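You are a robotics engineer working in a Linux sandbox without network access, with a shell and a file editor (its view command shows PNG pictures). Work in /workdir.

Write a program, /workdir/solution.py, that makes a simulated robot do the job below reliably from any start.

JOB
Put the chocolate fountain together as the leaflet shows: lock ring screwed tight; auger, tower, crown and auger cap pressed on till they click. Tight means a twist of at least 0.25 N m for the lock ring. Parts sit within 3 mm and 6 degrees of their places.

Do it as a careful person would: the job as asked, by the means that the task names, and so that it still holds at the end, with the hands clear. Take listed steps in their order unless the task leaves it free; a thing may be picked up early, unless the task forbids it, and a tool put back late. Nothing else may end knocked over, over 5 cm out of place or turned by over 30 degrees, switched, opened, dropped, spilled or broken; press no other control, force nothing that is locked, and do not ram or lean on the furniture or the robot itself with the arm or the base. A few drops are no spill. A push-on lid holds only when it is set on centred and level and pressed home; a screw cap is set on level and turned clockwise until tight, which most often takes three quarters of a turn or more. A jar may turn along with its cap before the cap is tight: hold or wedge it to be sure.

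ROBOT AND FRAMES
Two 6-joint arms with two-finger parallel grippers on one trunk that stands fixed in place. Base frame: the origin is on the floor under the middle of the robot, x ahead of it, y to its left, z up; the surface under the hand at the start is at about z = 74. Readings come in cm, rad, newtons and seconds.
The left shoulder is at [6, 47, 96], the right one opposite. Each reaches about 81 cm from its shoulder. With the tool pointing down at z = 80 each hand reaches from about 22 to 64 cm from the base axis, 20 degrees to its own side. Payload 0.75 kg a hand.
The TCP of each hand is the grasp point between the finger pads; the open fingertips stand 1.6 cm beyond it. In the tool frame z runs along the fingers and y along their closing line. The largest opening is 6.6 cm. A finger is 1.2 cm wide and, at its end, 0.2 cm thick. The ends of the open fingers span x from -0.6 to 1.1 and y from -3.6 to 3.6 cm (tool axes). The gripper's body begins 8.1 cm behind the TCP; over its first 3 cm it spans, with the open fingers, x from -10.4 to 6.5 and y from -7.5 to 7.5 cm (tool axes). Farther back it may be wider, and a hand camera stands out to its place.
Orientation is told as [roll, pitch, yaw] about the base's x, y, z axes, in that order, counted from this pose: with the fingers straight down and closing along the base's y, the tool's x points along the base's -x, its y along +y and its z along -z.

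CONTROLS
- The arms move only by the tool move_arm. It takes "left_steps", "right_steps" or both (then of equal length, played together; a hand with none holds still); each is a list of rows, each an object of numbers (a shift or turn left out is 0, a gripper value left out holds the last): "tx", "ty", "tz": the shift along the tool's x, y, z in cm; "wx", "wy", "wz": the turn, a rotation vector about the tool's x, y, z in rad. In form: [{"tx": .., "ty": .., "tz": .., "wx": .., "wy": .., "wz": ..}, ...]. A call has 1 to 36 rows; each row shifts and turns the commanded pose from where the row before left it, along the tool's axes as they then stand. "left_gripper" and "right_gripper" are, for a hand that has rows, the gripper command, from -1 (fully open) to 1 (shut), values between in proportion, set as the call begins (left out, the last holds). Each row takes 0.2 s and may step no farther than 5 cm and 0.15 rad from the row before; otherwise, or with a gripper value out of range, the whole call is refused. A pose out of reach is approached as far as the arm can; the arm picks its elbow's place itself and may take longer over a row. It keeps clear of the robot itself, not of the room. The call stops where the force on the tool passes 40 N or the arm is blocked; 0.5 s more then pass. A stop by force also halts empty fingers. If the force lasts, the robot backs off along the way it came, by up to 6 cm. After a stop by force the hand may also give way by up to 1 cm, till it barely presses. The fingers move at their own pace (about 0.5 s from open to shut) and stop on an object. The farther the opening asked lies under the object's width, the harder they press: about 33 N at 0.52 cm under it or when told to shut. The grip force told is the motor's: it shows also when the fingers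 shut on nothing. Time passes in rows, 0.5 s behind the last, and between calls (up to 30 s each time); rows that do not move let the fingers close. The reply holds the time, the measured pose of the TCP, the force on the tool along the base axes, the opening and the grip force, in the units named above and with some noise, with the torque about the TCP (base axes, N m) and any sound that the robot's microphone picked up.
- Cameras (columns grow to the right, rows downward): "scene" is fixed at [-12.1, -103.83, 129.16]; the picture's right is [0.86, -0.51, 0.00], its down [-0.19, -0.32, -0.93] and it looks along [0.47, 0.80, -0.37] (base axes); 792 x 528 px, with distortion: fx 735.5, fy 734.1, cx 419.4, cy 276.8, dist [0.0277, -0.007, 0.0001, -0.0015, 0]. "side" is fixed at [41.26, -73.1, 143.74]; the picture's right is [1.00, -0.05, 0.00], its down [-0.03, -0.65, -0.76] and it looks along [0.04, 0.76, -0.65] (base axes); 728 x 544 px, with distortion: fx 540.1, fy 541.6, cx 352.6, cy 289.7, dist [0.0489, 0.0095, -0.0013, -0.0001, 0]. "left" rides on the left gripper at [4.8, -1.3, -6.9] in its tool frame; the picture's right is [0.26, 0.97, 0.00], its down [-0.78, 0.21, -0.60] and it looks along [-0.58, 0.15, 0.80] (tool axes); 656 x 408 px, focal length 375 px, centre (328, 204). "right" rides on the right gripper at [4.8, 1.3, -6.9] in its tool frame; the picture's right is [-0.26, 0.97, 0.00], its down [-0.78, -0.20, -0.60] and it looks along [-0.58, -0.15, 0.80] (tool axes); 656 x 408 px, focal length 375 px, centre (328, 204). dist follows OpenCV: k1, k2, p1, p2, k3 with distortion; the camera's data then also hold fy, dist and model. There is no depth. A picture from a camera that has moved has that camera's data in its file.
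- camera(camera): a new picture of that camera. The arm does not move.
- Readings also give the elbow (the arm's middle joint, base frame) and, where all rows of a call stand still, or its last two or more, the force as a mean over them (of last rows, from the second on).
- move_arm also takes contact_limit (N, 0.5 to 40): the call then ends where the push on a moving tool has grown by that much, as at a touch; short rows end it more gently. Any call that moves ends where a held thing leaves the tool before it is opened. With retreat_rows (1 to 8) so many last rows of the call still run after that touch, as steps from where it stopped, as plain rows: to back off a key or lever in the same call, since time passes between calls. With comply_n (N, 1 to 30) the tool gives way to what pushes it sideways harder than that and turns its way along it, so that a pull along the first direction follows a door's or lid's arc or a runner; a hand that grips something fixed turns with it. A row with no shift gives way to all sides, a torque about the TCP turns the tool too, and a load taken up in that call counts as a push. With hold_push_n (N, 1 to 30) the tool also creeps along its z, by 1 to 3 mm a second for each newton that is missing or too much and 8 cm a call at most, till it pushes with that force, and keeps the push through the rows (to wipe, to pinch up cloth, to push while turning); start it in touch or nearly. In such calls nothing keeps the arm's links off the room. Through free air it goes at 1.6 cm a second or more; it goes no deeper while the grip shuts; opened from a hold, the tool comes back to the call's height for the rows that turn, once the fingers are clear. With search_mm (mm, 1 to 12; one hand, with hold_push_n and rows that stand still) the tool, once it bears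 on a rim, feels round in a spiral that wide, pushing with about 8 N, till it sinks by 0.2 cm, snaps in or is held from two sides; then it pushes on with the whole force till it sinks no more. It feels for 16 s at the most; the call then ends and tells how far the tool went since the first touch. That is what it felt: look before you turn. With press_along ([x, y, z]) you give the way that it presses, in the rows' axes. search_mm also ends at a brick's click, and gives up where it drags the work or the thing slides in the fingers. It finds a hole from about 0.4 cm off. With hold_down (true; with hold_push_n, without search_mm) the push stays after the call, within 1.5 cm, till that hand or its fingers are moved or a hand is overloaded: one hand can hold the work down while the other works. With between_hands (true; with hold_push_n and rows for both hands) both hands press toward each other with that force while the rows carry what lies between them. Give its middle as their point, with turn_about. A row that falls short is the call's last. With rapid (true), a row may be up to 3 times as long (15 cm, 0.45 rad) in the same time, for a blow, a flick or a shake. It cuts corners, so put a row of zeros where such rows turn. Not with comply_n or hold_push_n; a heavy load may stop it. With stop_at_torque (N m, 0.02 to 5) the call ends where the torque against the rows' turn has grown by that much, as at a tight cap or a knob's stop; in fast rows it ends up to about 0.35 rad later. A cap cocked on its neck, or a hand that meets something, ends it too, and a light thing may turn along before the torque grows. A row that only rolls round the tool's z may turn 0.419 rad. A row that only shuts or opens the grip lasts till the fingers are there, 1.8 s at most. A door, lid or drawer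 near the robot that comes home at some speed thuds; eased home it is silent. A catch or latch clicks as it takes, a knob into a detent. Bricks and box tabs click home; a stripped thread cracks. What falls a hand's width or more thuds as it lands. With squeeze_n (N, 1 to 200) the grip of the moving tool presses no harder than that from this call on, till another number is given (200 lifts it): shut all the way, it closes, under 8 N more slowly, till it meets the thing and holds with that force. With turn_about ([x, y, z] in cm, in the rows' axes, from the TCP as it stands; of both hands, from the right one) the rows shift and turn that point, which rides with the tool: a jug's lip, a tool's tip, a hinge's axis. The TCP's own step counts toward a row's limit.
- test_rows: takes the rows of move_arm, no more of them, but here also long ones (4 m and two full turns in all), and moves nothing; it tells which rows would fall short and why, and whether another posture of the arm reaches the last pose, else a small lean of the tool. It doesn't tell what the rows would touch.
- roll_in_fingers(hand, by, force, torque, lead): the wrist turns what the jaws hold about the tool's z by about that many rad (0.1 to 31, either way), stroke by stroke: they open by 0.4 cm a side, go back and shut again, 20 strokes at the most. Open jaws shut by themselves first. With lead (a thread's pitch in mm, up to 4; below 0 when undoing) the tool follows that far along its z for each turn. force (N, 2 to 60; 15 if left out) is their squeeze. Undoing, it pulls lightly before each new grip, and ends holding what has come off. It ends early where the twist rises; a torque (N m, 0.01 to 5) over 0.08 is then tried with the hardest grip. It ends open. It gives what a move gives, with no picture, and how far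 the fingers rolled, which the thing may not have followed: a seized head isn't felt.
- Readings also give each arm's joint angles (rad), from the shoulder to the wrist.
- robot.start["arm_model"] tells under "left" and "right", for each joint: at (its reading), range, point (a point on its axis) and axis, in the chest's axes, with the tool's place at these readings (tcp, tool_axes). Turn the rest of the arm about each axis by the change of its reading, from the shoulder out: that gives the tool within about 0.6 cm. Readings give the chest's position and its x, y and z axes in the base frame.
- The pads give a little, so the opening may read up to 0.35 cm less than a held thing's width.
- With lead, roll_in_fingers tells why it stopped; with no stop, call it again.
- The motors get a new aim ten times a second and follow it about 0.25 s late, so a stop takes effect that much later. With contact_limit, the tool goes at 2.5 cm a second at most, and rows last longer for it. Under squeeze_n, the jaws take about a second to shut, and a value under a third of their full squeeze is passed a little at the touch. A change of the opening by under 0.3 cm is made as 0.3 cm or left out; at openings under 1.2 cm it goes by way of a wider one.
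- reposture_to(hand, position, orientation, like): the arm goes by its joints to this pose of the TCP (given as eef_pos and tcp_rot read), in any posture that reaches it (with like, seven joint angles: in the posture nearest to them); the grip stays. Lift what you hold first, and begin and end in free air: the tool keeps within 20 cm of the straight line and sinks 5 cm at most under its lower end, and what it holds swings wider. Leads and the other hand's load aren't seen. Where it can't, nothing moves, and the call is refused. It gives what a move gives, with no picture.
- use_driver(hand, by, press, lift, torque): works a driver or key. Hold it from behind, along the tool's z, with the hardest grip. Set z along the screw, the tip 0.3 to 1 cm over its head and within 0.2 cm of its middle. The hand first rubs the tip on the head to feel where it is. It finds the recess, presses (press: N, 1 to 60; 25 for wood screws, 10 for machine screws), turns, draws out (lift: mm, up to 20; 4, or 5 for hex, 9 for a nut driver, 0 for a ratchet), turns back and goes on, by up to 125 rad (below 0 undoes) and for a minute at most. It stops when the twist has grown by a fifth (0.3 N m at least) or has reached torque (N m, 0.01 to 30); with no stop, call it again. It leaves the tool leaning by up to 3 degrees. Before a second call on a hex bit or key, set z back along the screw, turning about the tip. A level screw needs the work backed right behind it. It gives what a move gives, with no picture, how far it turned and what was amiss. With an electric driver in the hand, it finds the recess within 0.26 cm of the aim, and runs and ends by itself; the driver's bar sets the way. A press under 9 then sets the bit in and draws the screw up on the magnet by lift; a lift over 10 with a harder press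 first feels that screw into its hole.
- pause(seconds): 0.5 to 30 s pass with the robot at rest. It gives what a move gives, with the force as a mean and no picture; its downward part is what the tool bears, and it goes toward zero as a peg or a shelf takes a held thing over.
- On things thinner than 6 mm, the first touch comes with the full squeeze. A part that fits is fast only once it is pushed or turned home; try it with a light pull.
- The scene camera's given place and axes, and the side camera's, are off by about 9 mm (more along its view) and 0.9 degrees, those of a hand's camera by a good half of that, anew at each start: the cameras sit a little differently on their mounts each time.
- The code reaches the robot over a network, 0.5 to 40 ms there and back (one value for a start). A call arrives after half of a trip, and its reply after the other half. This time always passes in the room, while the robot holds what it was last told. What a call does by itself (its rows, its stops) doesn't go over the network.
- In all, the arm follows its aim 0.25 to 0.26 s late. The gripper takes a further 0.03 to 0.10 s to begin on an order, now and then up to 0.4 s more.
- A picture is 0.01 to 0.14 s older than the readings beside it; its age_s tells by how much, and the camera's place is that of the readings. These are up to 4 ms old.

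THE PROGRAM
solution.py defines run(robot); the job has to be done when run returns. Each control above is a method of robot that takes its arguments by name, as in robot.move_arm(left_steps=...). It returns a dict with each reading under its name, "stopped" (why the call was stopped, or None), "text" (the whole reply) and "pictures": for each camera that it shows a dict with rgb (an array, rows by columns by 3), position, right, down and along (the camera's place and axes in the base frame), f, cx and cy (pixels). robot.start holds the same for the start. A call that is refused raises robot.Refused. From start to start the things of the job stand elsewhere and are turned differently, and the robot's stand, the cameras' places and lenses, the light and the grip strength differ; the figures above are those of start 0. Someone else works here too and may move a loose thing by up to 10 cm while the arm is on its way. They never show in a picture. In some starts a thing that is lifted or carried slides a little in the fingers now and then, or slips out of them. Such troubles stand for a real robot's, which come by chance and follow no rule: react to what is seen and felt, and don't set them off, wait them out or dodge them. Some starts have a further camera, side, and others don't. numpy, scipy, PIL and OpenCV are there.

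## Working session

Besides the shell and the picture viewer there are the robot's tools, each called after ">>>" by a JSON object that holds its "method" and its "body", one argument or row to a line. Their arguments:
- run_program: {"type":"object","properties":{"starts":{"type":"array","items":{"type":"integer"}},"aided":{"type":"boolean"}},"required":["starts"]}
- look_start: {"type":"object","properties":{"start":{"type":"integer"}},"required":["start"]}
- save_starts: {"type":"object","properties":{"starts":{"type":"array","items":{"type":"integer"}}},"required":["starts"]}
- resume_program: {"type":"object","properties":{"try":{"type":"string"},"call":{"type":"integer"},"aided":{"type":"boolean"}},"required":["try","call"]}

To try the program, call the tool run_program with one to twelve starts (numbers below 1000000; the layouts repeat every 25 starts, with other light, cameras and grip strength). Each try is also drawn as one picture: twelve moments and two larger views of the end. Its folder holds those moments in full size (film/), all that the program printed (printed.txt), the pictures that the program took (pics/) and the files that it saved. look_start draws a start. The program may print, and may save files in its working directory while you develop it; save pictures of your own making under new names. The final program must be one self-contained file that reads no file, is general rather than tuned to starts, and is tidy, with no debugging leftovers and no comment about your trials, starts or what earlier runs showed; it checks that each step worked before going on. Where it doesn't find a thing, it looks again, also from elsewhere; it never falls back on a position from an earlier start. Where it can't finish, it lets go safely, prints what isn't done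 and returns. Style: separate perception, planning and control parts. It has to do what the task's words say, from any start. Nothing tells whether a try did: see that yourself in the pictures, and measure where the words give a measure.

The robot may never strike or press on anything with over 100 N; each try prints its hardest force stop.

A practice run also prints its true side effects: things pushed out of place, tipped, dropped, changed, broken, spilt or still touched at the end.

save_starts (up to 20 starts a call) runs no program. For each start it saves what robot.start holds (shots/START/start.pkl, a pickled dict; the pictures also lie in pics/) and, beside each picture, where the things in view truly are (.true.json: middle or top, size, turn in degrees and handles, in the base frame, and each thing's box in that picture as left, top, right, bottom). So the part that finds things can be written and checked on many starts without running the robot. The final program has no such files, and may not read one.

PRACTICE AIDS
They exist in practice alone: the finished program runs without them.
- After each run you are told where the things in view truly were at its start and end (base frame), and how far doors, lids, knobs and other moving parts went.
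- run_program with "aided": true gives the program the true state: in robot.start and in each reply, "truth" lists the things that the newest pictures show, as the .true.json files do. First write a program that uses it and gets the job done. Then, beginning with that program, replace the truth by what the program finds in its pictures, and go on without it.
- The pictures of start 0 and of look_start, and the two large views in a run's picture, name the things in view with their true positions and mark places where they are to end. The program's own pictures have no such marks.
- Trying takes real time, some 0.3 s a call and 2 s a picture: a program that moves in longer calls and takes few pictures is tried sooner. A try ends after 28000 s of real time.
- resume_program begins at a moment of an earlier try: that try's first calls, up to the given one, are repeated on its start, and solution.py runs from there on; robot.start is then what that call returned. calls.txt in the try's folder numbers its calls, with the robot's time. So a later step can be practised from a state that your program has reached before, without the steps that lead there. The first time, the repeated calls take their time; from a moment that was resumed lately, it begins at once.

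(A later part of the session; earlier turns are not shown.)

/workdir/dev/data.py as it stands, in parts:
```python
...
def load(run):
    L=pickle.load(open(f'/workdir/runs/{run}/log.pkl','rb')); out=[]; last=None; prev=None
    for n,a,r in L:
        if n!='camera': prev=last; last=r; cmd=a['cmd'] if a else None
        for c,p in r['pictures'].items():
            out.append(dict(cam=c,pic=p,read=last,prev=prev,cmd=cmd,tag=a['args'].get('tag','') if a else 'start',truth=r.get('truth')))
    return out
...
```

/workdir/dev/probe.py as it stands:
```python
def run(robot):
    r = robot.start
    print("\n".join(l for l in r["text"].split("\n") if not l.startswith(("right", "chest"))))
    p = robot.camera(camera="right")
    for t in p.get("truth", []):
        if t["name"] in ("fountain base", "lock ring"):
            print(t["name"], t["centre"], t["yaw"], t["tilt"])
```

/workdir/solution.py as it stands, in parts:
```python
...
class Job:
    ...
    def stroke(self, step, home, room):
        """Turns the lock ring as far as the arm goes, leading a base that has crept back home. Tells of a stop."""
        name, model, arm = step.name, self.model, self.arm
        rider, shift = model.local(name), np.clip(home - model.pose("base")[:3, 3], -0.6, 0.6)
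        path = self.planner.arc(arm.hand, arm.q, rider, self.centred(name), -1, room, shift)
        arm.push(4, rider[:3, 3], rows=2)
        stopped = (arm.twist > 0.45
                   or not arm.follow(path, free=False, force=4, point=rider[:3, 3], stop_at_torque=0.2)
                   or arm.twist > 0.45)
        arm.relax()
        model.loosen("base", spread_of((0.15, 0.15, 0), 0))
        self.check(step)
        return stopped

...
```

```bash
cd /workdir; cp dev/final_v10.py solution.py; sed -n '/== screw/,/FIXED lock/p' runs/058_start67/log.txt | cut -c1-190
```

```text
== screw lock ring
== watch right 0.0
  #172 t=172.2 repo r0 (38.76 -8.86 91.05) F(-5 -4 -0) T-0.03 w 6.59 0.1
  #173 P82 l base:0.83/108 basin:0.73/245 lock ring:0.92/260 sealing ring:1.00/31 
  #174 P83 r base:0.69/91 basin:0.89/235 lock ring:0.92/60 sealing ring:0.87/52 
    > lock ring mid(0.02 0.08 7.98) foot(0.02 0.08) lean(-0.2 0.1) TRUE(0.0 0.0 8.0) tilt 0 yaw -86.0 baseyaw -10.0
    ARC -1 24 shift (0.00 0.00 0.00) goal (34.18 8.59 81.98) rider (0.35 0.00 1.96) first (-0.05 -0.04 0.01) mid (-0.49 -0.02 0.00) end (-0.53 0.45 -0.00)
  #175 t=173.5 move l2 (34.02 7.41 84.05) F(2 -4 7) T0.01 w 4.83 32.7
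  #176 t=181.6 move l24 (33.51 7.99 83.96) F(3 -5 0) T0.06 w 4.83 32.7
  #177 t=182.7 move l3 (33.52 7.99 83.96) F(1 -1 2) T0.00 w 4.83 33.3
  #178 P84 l base:0.83/109 basin:0.88/239 lock ring:0.89/252 sealing ring:0.87/23 
  #179 P85 r base:0.70/91 basin:0.85/226 lock ring:0.93/44 sealing ring:0.77/47 
    > lock ring mid(-0.00 0.09 7.87) foot(-0.00 0.09) lean(-0.1 0.3) TRUE(0.0 0.0 7.9) tilt 0 yaw 105.0 baseyaw -10.0
  #180 t=184.0 move l1 (33.57 7.92 83.94) F(2 -2 -0) T-0.01 w 6.24 0.2
  #181 t=190.4 move l29 (33.98 7.57 84.02) F(2 -5 -3) T-0.08 w 6.24 0.0
  #182 P86 l base:0.81/106 basin:0.79/281 
    settled True (0.09 0.04 -0.00) (-0.0 -0.2) q (53 33 85 4 60 34)
  #183 t=192.2 move l1 (34.01 7.62 84.00) F(4 -7 1) T-0.05 w 4.83 32.9
    ARC -1 29 shift (-0.02 -0.07 -0.00) goal (34.19 8.65 81.88) rider (0.23 0.00 1.98) first (-0.02 -0.05 -0.00) mid (-0.41 -0.16 -0.01) end (-0.41 0.21 -0.00)
  #184 t=193.1 move l2 (34.01 7.63 83.98) F(-1 0 7) T-0.03 w 4.83 32.8
  #185 t=204.7 move l29 (33.63 7.89 83.89) F(6 -8 -2) T0.06 w 4.83 33.3
  #186 t=205.8 move l3 (33.63 7.89 83.89) F(-6 6 -0) T-0.10 w 4.83 32.6
  #187 P87 l base:0.82/112 basin:0.89/243 lock ring:0.88/237 sealing ring:0.82/22 
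  #188 P88 r base:0.67/91 basin:0.86/222 lock ring:0.98/41 sealing ring:0.68/41 
    > lock ring mid(0.01 0.08 7.77) foot(0.01 0.08) lean(-0.3 0.2) TRUE(0.0 0.0 7.8) tilt 0 yaw -98.0 baseyaw -10.0
  #189 t=207.0 move l1 (33.63 7.90 83.89) F(-3 3 -0) T0.02 w 6.22 0.1
  #190 t=213.4 move l29 (33.96 7.54 83.86) F(4 -5 -3) T-0.02 w 6.22 0.1
  #191 P89 l base:0.77/106 basin:0.81/283 sealing ring:0.93/29 
  #192 t=214.2 move l1 (34.00 7.50 83.85) F(-1 2 -1) T-0.05 w 6.22 0.0
    settled True (0.05 0.11 0.06) (-0.2 -0.2) q (53 33 85 4 60 35)
  #193 t=215.6 move l1 (34.00 7.64 83.85) F(-6 6 0) T-0.08 w 4.81 33.1
    ARC -1 29 shift (-0.02 -0.07 -0.01) goal (34.19 8.66 81.78) rider (0.22 -0.00 1.95) first (-0.03 -0.06 -0.00) mid (-0.40 -0.17 -0.01) end (-0.38 0.18 0.02)
  #194 t=216.6 move l2 (34.00 7.64 83.83) F(-2 3 6) T0.02 w 4.81 32.9
  #195 t=226.1 move l29 (33.64 7.88 83.74) F(-6 8 5) T0.07 w 4.81 32.9
  #196 t=227.2 move l3 (33.63 7.87 83.75) F(-2 2 -0) T-0.10 w 4.81 32.4
  #197 P90 l base:0.78/108 basin:0.91/243 lock ring:0.91/230 sealing ring:0.73/22 
  #198 P91 r base:0.56/94 basin:0.84/217 lock ring:0.95/39 sealing ring:0.92/37 
    > lock ring mid(-0.04 0.11 7.64) foot(-0.04 0.11) lean(0.1 -0.0) TRUE(0.0 0.0 7.7) tilt 0 yaw 59.0 baseyaw -10.0
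  #199 t=228.5 move l1 (33.65 7.86 83.76) F(-2 3 -1) T0.02 w 6.22 0.1
  #200 t=235.0 move l29 (34.09 7.51 83.78) F(3 -4 -3) T-0.05 w 6.22 0.0
  #201 P92 l base:0.78/104 basin:0.79/283 (disturbed) sealing ring:0.55/83 
  #202 t=235.8 move l1 (34.11 7.62 83.78) F(6 -8 -3) T0.03 w 6.22 0.1
    settled True (-0.09 0.02 0.04) (-0.2 -0.4) q (53 33 86 4 59 36)
  #203 t=237.2 move l1 (34.11 7.64 83.78) F(3 -6 0) T-0.02 w 4.83 32.6
    ARC -1 29 shift (0.16 -0.14 -0.01) goal (34.02 8.72 81.65) rider (0.42 0.00 1.96) first (-0.00 -0.07 0.00) mid (-0.55 -0.49 0.01) end (-0.75 0.23 -0.01)
  #204 t=238.2 move l2 (34.12 7.64 83.76) F(-1 2 5) T0.01 w 4.83 33.1
  #205 t=245.3 move l29 (33.50 7.94 83.64) F(6 -10 1) T0.14 w 4.83 32.4
  #206 t=246.4 move l3 (33.49 7.95 83.64) F(-5 6 0) T-0.15 w 4.83 32.7
  #207 P93 l base:0.81/112 basin:0.93/242 lock ring:0.89/233 
  #208 P94 r base:0.64/97 basin:0.86/220 lock ring:0.98/42 sealing ring:0.91/34 
    > lock ring mid(-0.02 0.09 7.53) foot(-0.02 0.09) lean(-0.3 -0.0) TRUE(0.0 0.0 7.6) tilt 0 yaw -145.0 baseyaw -10.0
  #209 t=247.7 move l1 (33.49 7.96 83.64) F(-2 2 -1) T-0.04 w 6.22 0.0
  #210 t=254.1 move l29 (34.10 7.42 83.68) F(6 -8 -2) T-0.06 w 6.22 0.2
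  #211 P95 l base:0.76/107 basin:0.80/285 (disturbed) sealing ring:0.74/35 
  #212 t=254.9 move l1 (34.06 7.57 83.83) F(-4 6 -0) T0.02 w 6.22 0.1
  #213 t=255.6 move l1 (34.26 7.50 83.70) F(7 -7 -3) T-0.01 w 6.22 0.2
  #214 t=256.3 move l1 (34.02 7.69 83.77) F(-4 4 -1) T-0.06 w 6.22 0.0
    settled True (0.08 -0.05 -0.09) (-0.9 -0.8) q (53 33 85 4 61 37)
  #215 t=257.7 move l1 (34.04 7.61 83.84) F(-2 4 -1) T-0.04 w 4.83 32.5
    ARC -1 29 shift (-0.00 -0.15 -0.01) goal (34.18 8.73 81.55) rider (0.28 0.00 2.16) first (-0.01 -0.03 -0.00) mid (-0.46 -0.25 -0.00) end (-0.45 0.19 0.03)
  #216 t=258.7 move l2 (34.05 7.60 83.82) F(-2 4 5) T-0.13 w 4.83 33.4
  #217 t=269.4 move l29 (33.60 7.93 83.72) F(-6 8 6) T0.07 w 4.83 32.5
  #218 t=270.6 move l3 (33.58 7.93 83.73) F(-4 6 -0) T-0.13 w 4.83 32.7
  #219 P96 l base:0.79/110 basin:0.91/244 lock ring:0.86/230 
  #220 P97 r base:0.65/96 basin:0.84/219 lock ring:0.95/41 
    > lock ring mid(-0.04 0.08 7.41) foot(-0.04 0.08) lean(-0.1 -0.1) TRUE(0.0 0.0 7.5) tilt 0 yaw 14.0 baseyaw -10.0
  #221 t=271.8 move l1 (33.64 7.85 83.87) F(-2 3 -1) T0.02 w 6.24 0.1
  #222 t=278.1 move l29 (34.12 7.51 83.49) F(3 -4 -3) T-0.03 w 6.24 0.0
  #223 P98 l base:0.82/112 basin:0.79/259 sealing ring:0.60/58 
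  #224 t=279.0 move l1 (34.21 7.55 83.49) F(5 -6 -2) T0.03 w 6.24 0.2
  #225 t=279.7 move l1 (34.18 7.51 83.57) F(2 -4 -1) T-0.04 w 6.24 0.0
  #226 t=280.4 move l1 (34.08 7.67 83.63) F(-4 5 -2) T-0.03 w 6.24 0.1
    settled True (-0.00 -0.04 -0.08) (-0.7 -0.7) q (53 33 85 4 61 38)
  #227 t=281.8 move l1 (34.06 7.64 83.64) F(-2 1 -0) T-0.02 w 4.83 33.4
    ARC -1 29 shift (-0.05 -0.17 -0.01) goal (34.22 8.75 81.42) rider (0.32 0.00 2.09) first (-0.02 -0.05 -0.00) mid (-0.51 -0.30 -0.01) end (-0.51 0.14 0.02)
  #228 t=282.8 move l2 (34.06 7.63 83.62) F(-3 4 5) T-0.14 w 4.83 33.9
  #229 t=288.7 move l29 (33.59 7.46 83.59) F(1 -0 1) T-0.50 w 4.83 32.9 stopped in row 17 (left hand): the torque grew by the amount asked; the commanded pose is now the measured one
  #230 t=289.8 move l3 (33.58 7.48 83.60) F(1 -2 -9) T-0.09 w 4.83 33.3
  #231 P99 l base:0.84/111 basin:0.79/220 lock ring:0.97/230 
  #232 P100 r base:0.74/61 basin:0.85/213 lock ring:0.97/35 
    > lock ring mid(-0.03 0.08 7.37) foot(-0.03 0.08) lean(0.1 -0.4) TRUE(0.0 0.0 7.4) tilt 0 yaw -90.0 baseyaw -10.0
  #233 t=291.0 move l1 (33.66 7.55 83.75) F(1 -1 -5) T-0.02 w 6.24 0.0
  #234 t=291.7 repo l0 (33.63 7.52 83.74) F(0 -0 1) T0.03 w 6.24 0.1
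  #235 t=295.7 move l17 (33.84 7.80 83.57) F(4 -5 -2) T-0.07 w 6.24 0.1
  #236 P101 l base:0.76/113 basin:0.82/243 
  #237 t=296.5 move l1 (34.17 7.73 83.53) F(5 -6 -1) T0.09 w 6.24 0.1
    settled True (-0.07 -0.03 0.02) (0.4 0.6) q (53 33 87 4 58 45)
  #238 t=297.9 move l1 (34.19 7.75 83.52) F(5 -8 1) T0.15 w 4.83 32.6
  #239 t=298.8 move l2 (34.19 7.76 83.50) F(2 -5 8) T-0.03 w 4.83 32.9
  #240 t=299.5 move l1 (34.18 7.76 83.51) F(-2 0 4) T0.50 w 4.83 32.7
  #241 t=300.2 move l1 (34.16 7.75 83.51) F(-1 -2 3) T0.58 w 4.83 33.1
  #242 t=301.3 move l3 (34.14 7.75 83.52) F(0 -2 0) T0.17 w 4.83 33.1
    WRENCH 0.5781696171367247
== let_go lock ring base
  #243 t=302.2 move l1 (34.14 7.75 83.52) F(1 -2 0) T0.06 w 6.59 0.1
  #244 t=303.8 move l5 (33.94 7.86 89.59) F(0 1 -4) T-0.05 w 6.59 0.1
  #245 P102 l base:0.72/92 basin:0.94/306 lock ring:0.90/182 
  #246 P103 r base:0.74/102 basin:0.84/283 lock ring:0.85/93 
    > lock ring mid(-0.03 0.08 7.36) foot(-0.03 0.08) lean(-0.1 -0.0) TRUE(0.0 0.0 7.4) tilt 0 yaw -93.0 baseyaw -11.0
** FIXED lock ring (-0.01 0.04 -0.02 0.32 0.04 0.00)  TRUE(0.0 0.0 7.4) tilt 0 yaw -93.0 baseyaw -11.0 t 303.8
```

```bash
cd /workdir; python - <<'E'
import pickle
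L=pickle.load(open('runs/058_start67/log.pkl','rb'))
c=[k for n,k,r in L if 'stop_at_torque' in k][-1]
src=open('dev/probe.py').read().replace("r = robot.start","r = robot.move_arm(**%r)"%c)
open('solution.py','w').write(src)
E
```

```text
(no output)
```

>>> {"method": "resume_program", "body": {
  "try": "054_start67",
  "call": 243,
  "aided": true
}}

```text
start 67: the program ran to its end; ended at 298 s after 2 calls; force stops 0; side effects: cf lock is still touched; picture: runs/059_start67/film.png
truly, at the start (base frame, cm): fountain base middle [34.1, 8.0, 79.0], turned -10.0 degrees; fountain basin middle [36.8, 40.5, 76.0], turned -176.0 degrees; sealing ring middle [57.1, 30.1, 74.4], turned 104.0 degrees; large tier middle [39.1, -13.0, 75.8], turned 99.0 degrees; medium tier middle [52.7, 6.7, 75.5], turned 103.0 degrees; small tier middle [34.9, -29.1, 75.3], turned -113.0 degrees; lock ring middle [34.4, 24.3, 74.7], turned -76.0 degrees; auger middle [60.1, 43.4, 82.8], turned 54.0 degrees; fountain tower middle [52.1, -29.0, 76.2], turned -23.0 degrees; fountain crown middle [52.4, -14.3, 75.3], turned -93.0 degrees; auger cap middle [49.2, 43.8, 74.9], turned 102.0 degrees; auger block middle [60.1, 43.4, 74.9], turned -126.0 degrees; basket slat middle [43.5, -40.7, 76.4], turned 0.0 degrees
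truly, at the end (base frame, cm): fountain base middle [33.8, 8.0, 79.0], turned -16.0 degrees; fountain basin middle [33.9, 8.1, 82.2], turned 153.0 degrees; sealing ring middle [33.8, 8.1, 81.0], turned 57.0 degrees; large tier middle [39.1, -13.0, 75.8], turned 99.0 degrees; medium tier middle [52.7, 6.7, 75.5], turned 103.0 degrees; small tier middle [34.9, -29.1, 75.3], turned -113.0 degrees; lock ring middle [33.8, 8.0, 82.1], turned -95.0 degrees; auger middle [60.1, 43.4, 82.8], turned 54.0 degrees; fountain tower middle [52.1, -29.0, 76.2], turned -23.0 degrees; fountain crown middle [52.4, -14.3, 75.3], turned -93.0 degrees; auger cap middle [49.2, 43.8, 74.9], turned 102.0 degrees; basket slat middle [43.5, -40.7, 76.4], turned 0.0 degrees; basket slat middle [43.5, -43.9, 76.4], turned 0.0 degrees; fountain leaflet middle [77.1, 0.2, 87.3], turned -75.0 degrees; slat block middle [43.5, -45.5, 74.9], turned -90.0 degrees; basket slat middle [43.5, -47.1, 76.4], turned 0.0 degrees
t: 297.9
left_eef_pos: [33.11, 7.21, 83.75]
left_tcp_rot: [0.01, -0.07, -2.164]
left_contact_force: [0.6, 1.0, 1.9]
left_wrist_torque: [0.2, 0.38, -0.51]
left_width: 4.81
left_finger_force: 32.2
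left_joint angles: [0.948, 0.567, 0.0, 1.504, 0.07, 1.037, -1.251]
left_elbow: [18.3, 29.8, 118.1]
left joints allow a turn about the tool's z of: [1.745, -4.189]
stopped in row 17 (left hand): the torque grew by the amount asked; the commanded pose is now the measured one
fountain base [33.8, 8.0, 79.0] -16.0 0
lock ring [33.8, 8.0, 82.1] -95.0 0
```

```bash
cd /workdir; cp dev/final_v10.py solution.py; grep -n "^class \|^def \|    def " src/2_perception.py; sed -n '/^class Model/,/^class Terrain/p' src/2_perception.py
```

```text
6:def pixels(points):
11:def pixel_jacobian(points, pivot):
18:def lookup(image, uv):
25:def blur(image, sigma):
29:class Image:
34:    def __init__(self, rgb):
48:    def _colours(self, rgb):
64:    def edge_score(self, uv, normals):
71:    def nearest_edges(self, uv, normals, width):
89:class Fit:
98:    def evidence(self):
102:    def softened(self):
111:def fit_edges(trace, start, spread):
116:    def sample(pose):
126:    def search(found):
164:def fit_part(shape, trace, start, spread):
179:def measure_mount(hand, shots):
181:    def trace(tool):
201:class Model:
211:    def __init__(self, chains):
223:    def reset(self, name, covariance):
228:    def padded(self, name, covariance):
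234:    def loosen(self, name, covariance):
237:    def moved_to(self, joints):
250:    def _errors(self, hand):
255:    def arm(self, hand, q):
261:    def tool(self, hand):
264:    def camera(self, hand):
267:    def postures(self, hand, pose):
273:    def miss(self, hand, q, rider, goal):
279:    def levers(self, hand, q, point):
285:    def reach(self, hand, q, rider, goal, roll=None):
305:    def line(self, hand, q, rider, goal, pace):
307:        def pose(q):
320:    def _frame_of(self, parent):
323:    def local(self, name):
326:    def pose(self, name):
329:    def place(self, name, parent, pose, covariance):
334:    def held(self, hand):
337:    def _twists(self, name):
339:        def about(origin, axes):
354:    def sight(self, hand, name):
361:    def _mismatch(self, hand, name, fit):
365:    def _surprise(self, hand, name, fit, disturbance):
371:    def _update(self, hand, name, fit):
381:    def absorb(self, hand, name, fit, disturbance=0.0):
396:class Terrain:
402:    def __init__(self):
410:    def carve(self, camera, bare):
419:    def clear_around(self, points, reach=3, height=0):
424:    def distance(self, points):
436:class View:
444:def spread_of(shift, turn):
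448:def spacing_for(name, pose):
460:def resting_poses(name, toppled):
472:class Scene:
477:    def __init__(self, chains):
481:    def trusted(self):
485:    def robot_solids(self, hand, width):
491:    def unblocked(self, view):
505:    def tracer(self, view, name, free):
514:        def trace(pose):
530:    def outlook(self, hand, q, widths, names):
543:    def disturbance(self, name):
553:    def upsets(self, hand, name):
564:    def about_grip(local, spread):
570:    def coloured(self, view, name, pose, free, unseen=1.0):
579:    def track(self, view, name, free):
602:    def reconsider(self, view, name, trace, fit):
616:    def uncovered(self, view, name, free):
625:    def patches(self, view, name, free, rests):
652:    def candidates(self, view, name, free, rests):
665:    def spot(self, view, name, free, toppled=False):
681:    def search_base(self, view):
695:    def search_fountain(self, view, name, heights):
720:    def ignorance(name, pose):
725:    def adopt(self, view, name, pose, fit):
732:    def move_block_along(self, name):
737:    def study(self, view, names=None):
753:    def search(self, views, name, toppled=False):
770:    def take_stock(self, views):
792:    def lose(self, name):
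797:    def fix(self, name, pose):
802:    def carve(self, view):
class Model:
    """Kalman filter over the errors of both arms and the poses of the parts.

    An arm's errors are its joints' offsets, its foot's shift and tilt, an offset of the tool and
    some play that changes as it moves. A part rides on the table (None), on a hand or on the base.
    """

    ARM = np.r_[[0.03] * 6, [0.35] * 3, [0.005] * 2, [0.1] * 3, [0.003] * 3, [0.04] * 3, [0.0015] * 3]
    YIELD = np.r_[[0] * 17, [0.2] * 3, [0.01] * 3]  # the play of an arm that bears on something

    def __init__(self, chains):
        self.chains = chains
        self.mounts = {hand: nominal_mount(hand) for hand in HANDS}
        self.slots = {hand: np.arange(23) + 23 * i for i, hand in enumerate(HANDS)}
        self.slots.update({name: np.arange(6) + 46 + 6 * i for i, name in enumerate(SHAPES)})
        self.state = np.zeros(46 + 6 * len(SHAPES))
        self.covariance = np.zeros((len(self.state),) * 2)
        self.parents, self.anchors, self.joints = {}, {}, {}
        self.prior, self.sightings = None, []
        for hand in HANDS:
            self.reset(hand, np.diag(self.ARM ** 2))

    def reset(self, name, covariance):
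        slot = self.slots[name]
        self.covariance[slot], self.covariance[:, slot] = 0, 0
        self.loosen(name, covariance)

    def padded(self, name, covariance):
        """The covariance of an arm or a part as one of the whole state."""
        whole = np.zeros_like(self.covariance)
        whole[np.ix_(self.slots[name], self.slots[name])] = covariance
        return whole

    def loosen(self, name, covariance):
        self.covariance, self.sightings = self.covariance + self.padded(name, covariance), []

    def moved_to(self, joints):
        """Takes note of new joint readings; what was known of the play fades with the way gone."""
        for hand, q in joints.items():
            kept = np.exp(-norm(q - self.joints.get(hand, q)) / 0.3)
            if kept == 1:
                continue
            play = self.slots[hand][17:]
            self.state[play] *= kept
            self.covariance[play] *= kept
            self.covariance[:, play] *= kept
            self.loosen(hand, np.diag((1 - kept ** 2) * (self.ARM * np.r_[[0.01] * 17, [1] * 6]) ** 2))
        self.joints = dict(joints)

    def _errors(self, hand):
        e, shoulder = self.state[self.slots[hand]], self.chains[hand].shoulder
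        foot = nudged(frame(shoulder), np.r_[e[6:11], 0]) @ frame(-shoulder)
        return e[:6], foot, nudged(frame(), e[11:17] + e[17:])

    def arm(self, hand, q):
        """The tool's true pose and the joints' places at joint readings q."""
        offsets, foot, tool = self._errors(hand)
        pose, places, _ = self.chains[hand].forward(q + offsets)
        return foot @ pose @ tool, apply(foot, places)

    def tool(self, hand):
        return self.arm(hand, self.joints[hand])[0]

    def camera(self, hand):
        return self.tool(hand) @ self.mounts[hand]

    def postures(self, hand, pose):
        """The joint readings within the limits at which the tool truly has a pose."""
        offsets, foot, tool = self._errors(hand)
        found = [q - offsets for q in self.chains[hand].solutions(inverse(foot) @ pose @ inverse(tool))]
        return [q for q in found if (q > Chain.LOW + 0.03).all() and (q < Chain.HIGH - 0.03).all()]

    def miss(self, hand, q, rider, goal):
        """How far a frame that rides on the tool is from a goal, and how the joints move it, in the goal's axes."""
        pose, back = self.arm(hand, q)[0] @ rider, np.kron(np.eye(2), goal[:3, :3].T)
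        slopes = self.chains[hand].jacobian(q + self.state[self.slots[hand][:6]], pose[:3, 3])
        return back @ difference(goal, pose), back @ slopes

    def levers(self, hand, q, point):
        """How the joints, at readings q, move a point of the tool."""
        offsets, _, tool = self._errors(hand)
        chain, q = self.chains[hand], q + offsets
        return chain.jacobian(q, apply(chain.forward(q)[0] @ tool, point))[:3]

    def reach(self, hand, q, rider, goal, roll=None):
        """Joint readings near q that put the rider, or else the tool itself, on the goal; None if there are none.

        With the wrist nearly straight, small turns would swing the forearm's roll wildly. So the tool's axes
        give way a little, and a part, being round, gives way about its own axis.
        """
        weights = 1 / np.array([0.01] * 3 + ([0.04] * 3 if rider is None else [0.001, 0.001, 0.06]))
        roll, firmness = (q[3], 6) if roll is None else (roll, 2)
        for attempt in range(14):
            error, slopes = self.miss(hand, q, frame() if rider is None else rider, goal)
            if attempt > 5:
                roll, firmness = q[3], 100
            step = np.linalg.lstsq(np.vstack([slopes * weights[:, None], firmness * np.eye(6)[3]]),
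                                   np.r_[error * weights, firmness * (roll - q[3])], rcond=None)[0]
            q = q + step * min(1.0, 0.4 / (norm(step) + 1e-9))
            if norm(step) < 0.004:
                within = (q > Chain.LOW + 0.03).all() and (q < Chain.HIGH - 0.03).all()
                return q if within and norm(error[:3]) < 0.4 and norm(error[3:5]) < 0.1 else None
        return None

    def line(self, hand, q, rider, goal, pace):
        """Joint readings that take the rider, or else the tool, straight to the goal in steps of a pace, or None."""
        def pose(q):
            return self.arm(hand, q)[0] @ (frame() if rider is None else rider)

        start, path = pose(q), [q]
        change = difference(goal, start)
        count = int(max(norm(change[:3]), 20 * norm(change[3:])) / pace) + 1
        for k in range(1, count + 1):
            waypoint = upright_on(nudged(start, change * k / count), nudged(pose(path[-1]), change / count))
            path.append(self.reach(hand, path[-1], rider, waypoint))
            if path[-1] is None:
                return None
        return path[1:]

    def _frame_of(self, parent):
        return frame() if parent is None else self.tool(parent) if parent in HANDS else self.pose(parent)

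    def local(self, name):
        return nudged(self.anchors[name], self.state[self.slots[name]])

    def pose(self, name):
        return self._frame_of(self.parents[name]) @ self.local(name)

    def place(self, name, parent, pose, covariance):
        self.parents[name], self.anchors[name] = parent, inverse(self._frame_of(parent)) @ pose
        self.state[self.slots[name]] = 0
        self.reset(name, covariance)

    def held(self, hand):
        return next((name for name, parent in self.parents.items() if parent == hand), None)

    def _twists(self, name):
        """How a hand or a part moves with the state, as twists about the base frame's origin."""
        def about(origin, axes):
            return np.block([[axes, skew(origin) @ axes], [np.zeros((3, 3)), axes]])

        twists = np.zeros((6, len(self.state)))
        if name in HANDS:
            chain, tool = self.chains[name], self.tool(name)
            q = self.joints[name] + self.state[self.slots[name][:6]]
            at_tool = about(tool[:3, 3], tool[:3, :3])
            twists[:, self.slots[name]] = np.hstack([chain.jacobian(q, np.zeros(3)),
                                                     about(chain.shoulder, np.eye(3))[:, :5], at_tool, at_tool])
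        elif name is not None:
            twists += self._twists(self.parents[name])
            twists[:, self.slots[name]] = about(self.pose(name)[:3, 3], self._frame_of(self.parents[name])[:3, :3])
        return twists

    def sight(self, hand, name):
        """A part's pose in a hand camera's frame, and its derivative by the state."""
        camera, pose = self.camera(hand), self.pose(name)
        back = camera[:3, :3].T
        convert = np.block([[back, -back @ skew(pose[:3, 3])], [np.zeros((3, 3)), back]])
        return inverse(camera) @ pose, convert @ (self._twists(name) - self._twists(hand))

    def _mismatch(self, hand, name, fit):
        pose, slopes = self.sight(hand, name)
        return np.r_[pose[:3, 3] - fit.pose[:3, 3], skew(fit.pose[:3, 2]) @ pose[:3, 2]], slopes

    def _surprise(self, hand, name, fit, disturbance):
        (information, pull), (error, slopes) = fit.softened(), self._mismatch(hand, name, fit)
        spread = slopes @ (self.covariance + disturbance) @ slopes.T
        blend, force = np.eye(6) + information @ spread, pull - information @ error
        return np.linalg.slogdet(blend)[1] - force @ spread @ np.linalg.solve(blend, force)

    def _update(self, hand, name, fit):
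        (information, pull), before = fit.softened(), self.state
        for _ in range(3):
            error, slopes = self._mismatch(hand, name, fit)
            gain = self.covariance @ slopes.T
            gain = gain @ np.linalg.inv(np.eye(6) + information @ slopes @ gain)
            self.state = before + gain @ (pull - information @ (error - slopes @ (self.state - before)))
        covariance = self.covariance - gain @ information @ slopes @ self.covariance
        self.covariance = (covariance + covariance.T) / 2

    def absorb(self, hand, name, fit, disturbance=0.0):
        """Takes a fit in.

        If it shows a disturbance, that has come with the last move: all fits since then are weighed anew.
        """
        if not self.sightings:
            self.prior = self.state, self.covariance
        if self._surprise(hand, name, fit, 0.0) > self._surprise(hand, name, fit, disturbance) + 8:
            self.state, self.covariance = self.prior = self.prior[0], self.prior[1] + disturbance
            for sighting in self.sightings:
                self._update(*sighting)
        self._update(hand, name, fit)
        self.sightings.append((hand, name, fit))


class Terrain:
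```

```bash
cd /workdir; sed -n '/^class Scene/,$p' src/2_perception.py; cat dev/kit.py
```

```text
class Scene:
    """Keeps the model and the terrain up to date from pictures."""

    GOOD, SURE = 0.55, 0.72

    def __init__(self, chains):
        self.model, self.terrain = Model(chains), Terrain()
        self.doubtful, self.fallen, self.fixed = set(), set(), []

    def trusted(self):
        """The parts whose places are not in doubt."""
        return [name for name, parent in self.model.parents.items() if not {name, parent} & self.doubtful]

    def robot_solids(self, hand, width):
        tool, places = self.model.arm(hand, self.model.joints[hand])
        forearm = frame(places[4], rotation_onto(Z, unit(places[2] - places[4])))
        return ([apply(tool, solid) for solid in fingers(width) + GRIPPER]
                + [apply(forearm, slab((-3.2, 3.2), (-3.2, 3.2), (-2, 32)))])

    def unblocked(self, view):
        """The pixels that neither hand covers."""
        into_camera = inverse(self.model.camera(view.hand))
        own = [apply(self.model.tool(view.hand), solid) for solid in fingers(view.widths[view.hand])]
        mask = np.zeros(PICTURE, np.uint8)
        for solid in own + self.robot_solids(OTHER[view.hand], view.widths[OTHER[view.hand]]):
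            near, far = apply(into_camera, solid)
            points = np.vstack([near + u * (far - near) for u in np.linspace(0, 1, 21)])
            uv = np.clip(pixels(points[points[:, 2] > 0.8]), -5000, 5000)
            if len(uv) > 2:
                cv2.fillConvexPoly(mask, cv2.convexHull(np.round(uv).astype(np.int32)), 1)
        mask[:2], mask[-2:], mask[:, :2], mask[:, -2:] = 1, 1, 1, 1
        return cv2.dilate(mask, np.ones((9, 9), np.uint8)) == 0

    def tracer(self, view, name, free):
        """A function that gives a part's visible edges at a pose in the camera's frame."""
        shape, into_camera = SHAPES[name], inverse(self.model.camera(view.hand))
        others = [(SHAPES[other], into_camera @ self.model.pose(other)) for other in self.trusted() if other != name]
        squash, holder = np.eye(4), self.model.parents.get(name)
        if name == "sealing ring" and holder in HANDS:
            across = self.model.local(name)[1, :3]
            squash[:3, :3] -= max(0.0, 0.98 - view.widths[holder] / (2 * shape.radius)) * np.outer(across, across)

        def trace(pose):
            pose = pose @ squash
            eye = np.linalg.inv(pose)[:3, 3]
            points, tangents = shape.contour(eye, spacing_for(name, pose))
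            inside = apply(pose, points)
            keep = lookup(free, pixels(inside)) & (inside[:, 2] > 1)
            keep[keep] = ~shape.hides(points[keep], eye, 0.15)
            rays = unit(inside)
            for other, place in others:
                near = keep & (np.linalg.norm(rays @ skew(apply(place, other.middle)), axis=1) < other.size)
                if near.any():
                    back = inverse(place)
                    keep[near] = ~other.hides(apply(back, inside[near]), back[:3, 3], 0.05)
            yield view.image, inside[keep], tangents[keep] @ pose[:3, :3].T
        return trace

    def outlook(self, hand, q, widths, names):
        """The shares of some parts' edges that a hand's camera would see at joint readings q."""
        joints = self.model.joints
        self.model.joints = {**joints, hand: q}
        view = View(hand, None, self.model.joints, widths)
        free, shares = self.unblocked(view), []
        for name in names:
            pose = inverse(self.model.camera(hand)) @ self.model.pose(name)
            whole = len(SHAPES[name].contour(inverse(pose)[:3, 3], spacing_for(name, pose))[0])
            shares.append(len(next(self.tracer(view, name, free)(pose))[1]) / whole)
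        self.model.joints = joints
        return np.array(shares)

    def disturbance(self, name):
        """How a part may have moved unnoticed, in its parent's frame."""
        parent, local = self.model.parents[name], self.model.local(name)
        if parent in HANDS:
            return self.about_grip(local, spread_of((0.4, 0.05, 0.4), (0.03, 0.12, 0.03)))
        if parent == "base":
            return spread_of((0.1, 0.1, 0.4), 0.04)
        return spread_of((0.4, 0.4, 0.01), (0.01, 0.01, 0.06) if abs(local[2, 2]) < 0.5 else
                         0.03 if name == "auger" else 0.002)

    def upsets(self, hand, name):
        """How a part may have moved before a hand's camera: on its own, with the base, or as a laden arm yields."""
        model, loose = self.model, "base" if name in self.fixed else name
        whole = model.padded(loose, self.disturbance(loose))
        if loose == "base" and model.held(hand):
            whole += model.padded(hand, np.diag(model.YIELD ** 2))
        if model.parents[name] == OTHER[hand]:
            whole += model.padded(OTHER[hand], np.diag(model.YIELD ** 2))
        return whole

    @staticmethod
    def about_grip(local, spread):
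        """A spread of shifts and turns about the fingertips, as one about the held part's origin."""
        lever = np.eye(6)
        lever[:3, 3:] = -skew(local[:3, 3] - Z)
        return lever @ spread @ lever.T

    def coloured(self, view, name, pose, free, unseen=1.0):
        """The shares of a part's unblocked pixels that are not table, and that have its colour."""
        uv = pixels(apply(pose, SHAPES[name].inside))
        uv = uv[lookup(free, uv)]
        if len(uv) < 4:
            return unseen, unseen
        colours = view.image.colours
        return 1 - lookup(colours["table"], uv).mean(), lookup(colours[SHAPES[name].colour], uv).mean()

    def track(self, view, name, free):
        """Fits a part where it is expected. Tells whether it is there, or None if too little of it shows."""
        model = self.model
        pose, slopes = model.sight(view.hand, name)
        trace, disturbance = self.tracer(view, name, free), self.upsets(view.hand, name)
        if len(next(trace(pose))[1]) < 24:
            return None
        fits = [fit_part(SHAPES[name], trace, pose, slopes @ (model.covariance + share * disturbance) @ slopes.T)
                for share in (0.02, 1)]
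        fits = [fit for fit in fits if fit and fit.count >= 24]
        if not fits:
            return None
        fit = fits[-1] if fits[-1].quality > fits[0].quality + 0.08 else fits[0]
        if name in TUMBLERS and name in self.fallen and model.parents[name] is None and norm(pose[:3, 3]) < 40:
            fit = self.reconsider(view, name, trace, fit)
        covered = self.coloured(view, name, fit.pose, free)[0]
        if fit.quality < (self.GOOD if covered > 0.5 else self.SURE):
            if covered < 0.2 and fit.quality < 0.4 and model.parents[name] is None and name != "auger":
                self.doubtful.add(name)
            return False if fit.count >= 40 or covered < 0.2 else None
        model.absorb(view.hand, name, fit, disturbance)
        return True

    def reconsider(self, view, name, trace, fit):
        """Tries the other ways in which a fallen part may lie, since they look much alike. Gives the best fit."""
        shape, camera, now = SHAPES[name], self.model.camera(view.hand), self.model.pose(name)
        turn, best = np.kron(np.eye(2), camera[:3, :3].T), (fit.evidence + 3, None, fit)
        for rest in resting_poses(name, True):
            pose = shifted(rest, apply(camera @ fit.pose, shape.middle) * [1, 1, 0])
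            spread = turn @ spread_of(0.4, (0.02, 0.02, 0.15)) @ turn.T
            rival = pose[:3, 2] @ now[:3, 2] < 0.95 and fit_part(shape, trace, inverse(camera) @ pose, spread)
            if rival and rival.quality > max(self.SURE, fit.quality - 0.1) and rival.evidence > best[0]:
                best = rival.evidence, pose, rival
        if best[2] is not fit:
            self.model.place(name, None, best[1], self.ignorance(name, best[1]))
        return best[2]

    def uncovered(self, view, name, free):
        """Those of some pixels that no other known part covers."""
        into_camera, known = inverse(self.model.camera(view.hand)), np.zeros(PICTURE, np.uint8)
        for other in set(self.trusted()) - {name}:
            rim = apply(into_camera @ self.model.pose(other), SHAPES[other].hull)
            if rim[:, 2].min() > 1:
                cv2.fillConvexPoly(known, cv2.convexHull(np.round(pixels(rim)).astype(np.int32)), 1)
        return free & (known == 0)

    def patches(self, view, name, free, rests):
        """Where a part, resting in one of some ways, would fill a patch of its colour, as (score, pose)."""
        shape, colours, camera = SHAPES[name], view.image.colours, self.model.camera(view.hand)
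        step = 0.4 if shape.size < 3.2 else 0.6
        spots = np.mgrid[24:85:step, -62:64:step, 0:1].reshape(3, -1).T
        spots = spots[np.linalg.norm(spots[:, :2] - camera[:2, 3], axis=1) < 1.5 * (camera[2, 3] - TABLE) + 5]
        free = self.uncovered(view, name, free)
        tinted = cv2.dilate(np.uint8(colours[shape.colour] & free), np.ones((7, 7), np.uint8)) > 0
        ground = colours["table"] | colours["glare"]
        moves, directions = np.float32(spots @ camera[:3, :3]), np.float32(circles([(1, 0)], 16)[:, :2])
        for rest in rests:
            inside, hull = (np.float32(apply(inverse(camera) @ rest, points)) for points in (shape.inside, shape.hull))
            likely = np.flatnonzero(lookup(tinted, pixels(inside[::27] + moves[:, None])).any(1))
            few = pixels(inside[::7] + moves[likely, None])
            likely = likely[(lookup(tinted, few).mean(1) > 0.3) & (lookup(colours["table"], few).mean(1) < 0.6)]
            rim = np.float32(pixels(hull + moves[likely, None]))
            rim = np.take_along_axis(rim, (rim @ directions.T).argmax(1)[..., None], 1)
            seen = lookup(free, rim + 4 * directions)
            bare = (seen & lookup(ground, rim + 4 * directions)).sum(1) / (seen.sum(1) + 0.3 * (~seen).sum(1))
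            sharp = (seen & lookup(view.image.busy, rim)).sum(1) / (seen.sum(1) + 0.1)
            likely, outlined = likely[bare > 0.5], (bare * (0.3 + 0.7 * sharp))[bare > 0.5]
            uv = pixels(inside + moves[likely, None])
            seen = lookup(free, uv)
            filled = (seen & ~lookup(colours["table"], uv)).sum(1) / (seen.sum(1) + 0.2 * (~seen).sum(1))
            score = filled * outlined * (lookup(colours[shape.colour], uv).sum(1) > 0.25 * seen.sum(1))
            yield from ((score[i], shifted(rest, spots[likely[i]])) for i in np.flatnonzero(score > 0.35))

    def candidates(self, view, name, free, rests):
        """The best of those poses: at each of several places, a few for each lean of the axis."""
        shape, best = SHAPES[name], []
        for score, pose in sorted(self.patches(view, name, free, rests), key=lambda item: -item[0]):
            rivals = [other for _, other in best
                      if norm(apply(pose - other, shape.middle)) < 2 * shape.size and abs(pose - other)[2, 2] < 0.1]
            if len(rivals) < 4 and all(norm(apply(pose - other, shape.middle)) > 1.2 or pose[:3, 2] @ other[:3, 2] < 0.9
                                       for other in rivals):
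                best.append((score, pose))
            if len(best) == 16:
                break
        return best + [(score, pose @ shape.end_for_end) for score, pose in best if name == "auger"]

    def spot(self, view, name, free, toppled=False):
        """A part's best fit anywhere on the table in a picture: (merit, resting pose, fit) or None."""
        camera, standing_auger = self.model.camera(view.hand), name == "auger" and not toppled
        turn = np.kron(np.eye(2), camera[:3, :3].T)
        found, sign = [], "block" if standing_auger else name
        for score, pose in self.candidates(view, sign, free, resting_poses(sign, toppled)):
            pose = shifted(pose, Z * 0.5 * standing_auger)
            spread = spread_of(0.6, (0.03, 0.03, 0.1 if abs(pose[2, 2]) < 0.5 else 0.03))
            trace = self.tracer(view, name, free)
            fit = fit_part(SHAPES[name], trace, inverse(camera) @ pose, turn @ spread @ turn.T)
            if fit and fit.count >= 22:
                whole = len(SHAPES[name].contour(inverse(fit.pose)[:3, 3], spacing_for(name, fit.pose))[0])
                if fit.quality > 0.65 and fit.count > (0.15 if standing_auger else 0.4) * whole:
                    found.append((fit.quality * score * min(1.0, 1.5 * fit.count / whole), pose, fit))
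        return max(found, key=lambda item: item[0], default=None)

    def search_base(self, view):
        """Looks for the base by the basin that covers it, and enters it into the model."""
        model, free = self.model, self.unblocked(view)
        before, seat, spread = model.pose("base"), model.local("basin"), spread_of((1, 1, 0.01), 0.001)
        candidates = self.candidates(view, "basin", free, [frame(Z * TABLE) @ seat])
        self.doubtful.discard("base")
        for _, pose in candidates:
            model.place("base", None, pose @ inverse(seat), spread)
            if self.track(view, "basin", free):
                return True
        model.place("base", None, before, spread)
        self.doubtful.add("base")
        return False

    def search_fountain(self, view, name, heights):
        """Looks for a fallen part on the fountain's axis and in the basin, and enters it into the model."""
        model, shape, free = self.model, SHAPES[name], self.unblocked(view)
        camera, base = model.camera(view.hand), model.pose("base")
        poses = [base @ frame(Z * height) for height in heights]
        if "basin" in self.fixed and shape.colour != "steel":
            floor = [spun(base, angle) @ frame([radius, 0, 6.6 + slope * 1.5], rotation(-slope * Y))
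                     for angle in np.arange(36) * 10 * DEG for radius in np.arange(1.5 + shape.radius, 7.5, 0.7)
                     for slope in [np.clip((radius + shape.radius - 5.5) * 0.12, 0, 0.6)]]
            floor.sort(key=lambda pose: -self.coloured(view, name, inverse(camera) @ pose, free, 0.0)[1])
            poses += floor[:6]
        turn, spread = np.kron(np.eye(2), camera[:3, :3].T), spread_of((0.4, 0.4, 0.4), (0.12, 0.12, 0.001))
        fits = [(fit_part(shape, self.tracer(view, name, free), inverse(camera) @ pose, turn @ spread @ turn.T), pose)
                for pose in poses]
        fits = [(fit, pose) for fit, pose in fits if fit and fit.count >= 40 and fit.quality > 0.62
                and self.coloured(view, name, fit.pose, free)[1] > 0.4]
        if not fits:
            return False
        fit, pose = max(fits, key=lambda item: item[0].quality)
        model.place(name, "base", pose, spread)
        model.absorb(view.hand, name, fit)
        self.doubtful.discard(name)
        return True

    @staticmethod
    def ignorance(name, pose):
        """The spread of a part of which nothing is known but the way that it rests on the table."""
        return (spread_of((5, 5, 0.3), (0.02, 0.02, 0.3)) if abs(pose[2, 2]) < 0.5 else
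                spread_of((5, 5, 0.02), 0.012 if name == "auger" else 0.001))

    def adopt(self, view, name, pose, fit):
        """Enters a spotted part into the model."""
        self.model.place(name, None, pose, self.ignorance(name, pose))
        self.model.absorb(view.hand, name, fit)
        self.doubtful.discard(name)
        self.move_block_along(name)

    def move_block_along(self, name):
        model = self.model
        if name == "auger" and model.parents[name] is None and model.pose(name)[2, 2] > 0.9:
            model.place("block", None, frame([*model.pose(name)[:2, 3], TABLE]), np.zeros((6, 6)))

    def study(self, view, names=None):
        """Updates the model from a picture. Tells for the parts in sight whether they are there."""
        model = self.model
        model.moved_to(view.joints)
        free, verdicts = self.unblocked(view), {}
        for name in SHAPES:
            if (name in model.parents and name != "block" and (names is None or name in names)
                    and model.parents[name] not in self.doubtful):
                verdict = self.track(view, name, free)
                if verdict is not None:
                    verdicts[name] = verdict
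                if verdict:
                    self.doubtful.discard(name)
                    self.move_block_along(name)
        return verdicts

    def search(self, views, name, toppled=False):
        """Looks for a part in all of some pictures, and enters its best sighting into the model."""
        sightings = []
        for view in views:
            self.model.moved_to(view.joints)
            found = self.spot(view, name, self.unblocked(view), toppled)
            if found:
                sightings.append((*found, view))
        if not sightings:
            return False
        _, pose, fit, view = max(sightings, key=lambda item: item[0])
        self.model.moved_to(view.joints)
        self.adopt(view, name, pose, fit)
        if toppled:
            self.fallen.add(name)
        return True

    def take_stock(self, views):
        """Finds the parts in overview pictures, and calibrates the arms on them."""
        model = self.model
        for name in SHAPES:
            if name not in model.parents and name != "block" and self.search(views, name):
                for view in views:
                    self.study(view, [name])
        for hand in HANDS:
            model.reset(hand, np.diag(model.ARM ** 2))
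        for name in model.parents:
            lying = abs(model.pose(name)[2, 2]) < 0.5
            model.reset(name, spread_of((2, 2, 0.3), 0.05) if lying else
                        spread_of((2, 2, 0.01), 0.012 if name == "auger" else 0.001))
        votes = [self.study(view) for view in views]
        for name in model.parents.keys() - {"block"}:
            if sum(vote.get(name) is True for vote in votes) <= sum(vote.get(name) is False for vote in votes) / 2:
                self.doubtful.add(name)
        for view in views:
            self.carve(view)
        for name in model.parents:
            self.terrain.clear_around(apply(model.pose(name), SHAPES[name].inside))

    def lose(self, name):
        """Notes that a part has left the fingers."""
        self.model.place(name, None, frame([*self.model.pose(name)[:2, 3], TABLE]), spread_of(0.5, 0.02))
        self.doubtful.add(name)

    def fix(self, name, pose):
        """Notes that a part sits in its place on the fountain."""
        self.model.place(name, "base", pose, spread_of(0.05, 0.004))
        self.fixed.append(name)

    def carve(self, view):
        self.model.moved_to(view.joints)
        self.terrain.carve(self.model.camera(view.hand), view.image.colours["table"] & self.unblocked(view))

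import numpy as np, pickle, time
from scipy.spatial.transform import Rotation as Rot
R0=np.diag([-1.,1.,-1.])
def rpy2R(r): return Rot.from_euler('xyz',r).as_matrix()@R0
def R2rpy(R): return Rot.from_matrix(R@R0).as_euler('xyz')
def expm(w): return Rot.from_rotvec(w).as_matrix()
def logm(R): return Rot.from_matrix(R).as_rotvec()
def unit(v): v=np.asarray(v,float); return v/np.linalg.norm(v)
def pose(r,h): return np.array(r[h+'_eef_pos'],float), rpy2R(r[h+'_tcp_rot'])
def rows_between(p0,Ra,p1,Rb,step=3.0,turn=0.12,n=None):
    w=logm(Ra.T@Rb)
    n=n or int(max(1,np.ceil(np.linalg.norm(p1-p0)/step),np.ceil(np.linalg.norm(w)/turn)))
    rows=[];R=Ra
    for i in range(n):
        t=R.T@((p1-p0)/n); rows.append(dict(tx=t[0],ty=t[1],tz=t[2],wx=w[0]/n,wy=w[1]/n,wz=w[2]/n)); R=R@expm(w/n)
    return [{k:float(v) for k,v in r.items()} for r in rows]
def tilted(az,tilt,roll=0.):
    return expm([0,0,np.radians(az)])@expm([0,-np.radians(tilt),0])@R0@expm([0,0,np.radians(roll)])
CAMP={'left':np.array([4.8,-1.3,-6.9]),'right':np.array([4.8,1.3,-6.9])}
CAMA={'left':unit([-.58,.15,.8]),'right':unit([-.58,-.15,.8])}
class Kit:
    def __init__(s,robot):
        s.r=robot; s.last=robot.start; s.cmd={h:pose(robot.start,h) for h in('left','right')}; s.log=[('start',None,robot.start)]
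    def rec(s,name,args,r):
        s.last=r; s.log.append((name,dict(args=args,cmd={h:(s.cmd[h][0].copy(),s.cmd[h][1].copy()) for h in s.cmd}),{k:v for k,v in r.items()})); return r
    def go(s,h,p,R,step=3.0,turn=0.12,pad=0,**kw):
        p=np.array(p,float); rows=rows_between(*s.cmd[h],p,R,step,turn)+[{}]*pad
        s.cmd[h]=(p,R)
        for i in range(0,len(rows),36):
            r=s.r.move_arm(**{h+'_steps':rows[i:i+36]},**kw); s.rec('move',dict(h=h,**kw),r)
            if r['stopped']: print('STOP',r['stopped']); break
        pm,Rm=pose(r,h)
        print(f"t={r['t']} {h} cmd {np.round(p,2)} err {np.round(pm-p,2)} rot {np.round(np.degrees(logm(Rm@R.T)),2)} F {r[h+'_contact_force']} w {r[h+'_width']}")
        return r
    def cam(s,c,tag=''):
        r=s.r.camera(camera=c); return s.rec('camera',dict(c=c,tag=tag),r)
    def look(s,h,target,dist,az,tilt,roll=0.,tag=''):
        R=tilted(az,tilt,roll); p=np.array(target)-dist*(R@CAMA[h])-R@CAMP[h]
        s.go(h,p,R); return s.cam(h,tag)
    def save(s,name='log.pkl'): pickle.dump(s.log,open(name,'wb'))
def rotz(a): c,s=np.cos(a),np.sin(a); return np.array([[c,-s,0],[s,c,0],[0,0,1.]])
def roty(a): c,s=np.cos(a),np.sin(a); return np.array([[c,0,s],[0,1.,0],[-s,0,c]])
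def rotx(a): c,s=np.cos(a),np.sin(a); return np.array([[1.,0,0],[0,c,-s],[0,s,c]])
SIDE={'left':1.,'right':-1.}
L1=np.array([5.955,0,30.]); L2=30.0; L3=19.97
RT=np.array([[0,0,1.],[0,1,0],[-1,0,0]])
def q6(q): return np.array(q,float)[[0,1,3,4,5,6]]
def fk(h,q,full=False):
    s=SIDE[h]; p=np.array([6,47*s,96.]); P=[];A=[]
    R=rotz(-s*q[0]); P.append(p);A.append(np.array([0,0,-s]))
    P.append(p);A.append(R[:,1]); R=R@roty(q[1]); p=p+R@L1
    P.append(p);A.append(R[:,1]); R=R@roty(q[2]-np.pi/2)
    P.append(p);A.append(-s*R[:,0]); R=R@rotx(-s*q[3]); p=p+R[:,0]*L2
    P.append(p);A.append(R[:,1]); R=R@roty(q[4])
    P.append(p);A.append(-s*R[:,0]); R=R@rotx(-s*q[5]); p=p+R[:,0]*L3
    R=R@RT
    return (p,R,np.array(P),np.array(A)) if full else (p,R)
LO=np.array([-3.054,-1.815,0.22,-3.054,-1.83,-3.054]); HI=np.array([3.054,1.22,3.1,3.054,2.19,3.054])
def ik(h,p,R,near=None):
    s=SIDE[h]; w=p-R[:,2]*L3-np.array([6,47*s,96.])
    az=np.arctan2(w[1],w[0]); r=np.hypot(w[0],w[1]); d=np.hypot(r,w[2]); a=np.linalg.norm(L1)
    c=(d*d-a*a-L2*L2)/(2*a*L2)
    if c>1: return None
    bend=np.arccos(c); off=np.arctan2(L1[0],L1[2])
    q2=np.pi/2-np.arctan2(w[2],r)-np.arctan2(L2*np.sin(bend),a+L2*np.cos(bend))-off; q3=bend+off
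    M=(rotz(az)@roty(q2+q3-np.pi/2)).T@R@RT.T
    out=[]
    for sg in(1,-1):
        b=sg*np.arccos(np.clip(M[0,0],-1,1)); a1=np.arctan2(sg*M[1,0],-sg*M[2,0]); a2=np.arctan2(sg*M[0,1],sg*M[0,2])
        q=np.array([-s*az,q2,q3,-s*a1,b,-s*a2])
        if (q>LO).all() and (q<HI).all(): out.append(q)
    if not out: return None
    return min(out,key=lambda q:np.abs(q-near).sum() if near is not None else -q[4])
def azim(h,p): return np.degrees(np.arctan2(p[1]-47*SIDE[h],p[0]-6))
def view_pose(h,target,dist,az,tilt,roll=0.):
    R=tilted(az,tilt,roll); return np.array(target)-dist*(R@CAMA[h])-R@CAMP[h],R
def safe_look(k,h,target,dist,daz,tilt,roll=0.,tag='',zs=None):
    p,R=view_pose(h,target,dist,azim(h,target)+daz,tilt,roll)
    if ik(h,p,R) is None: print('unreachable',tag,p); return
    p0,Ra=k.cmd[h]
    if zs is not None:
        if p0[2]<zs: k.go(h,[p0[0],p0[1],zs],Ra)
        if p[2]<zs: k.go(h,[p[0],p[1],zs],R)
    r=k.go(h,p,R)
    if 'reach' in r['text']: print('SHORT'); k.cmd[h]=pose(r,h)
    return k.cam(h,tag)
```

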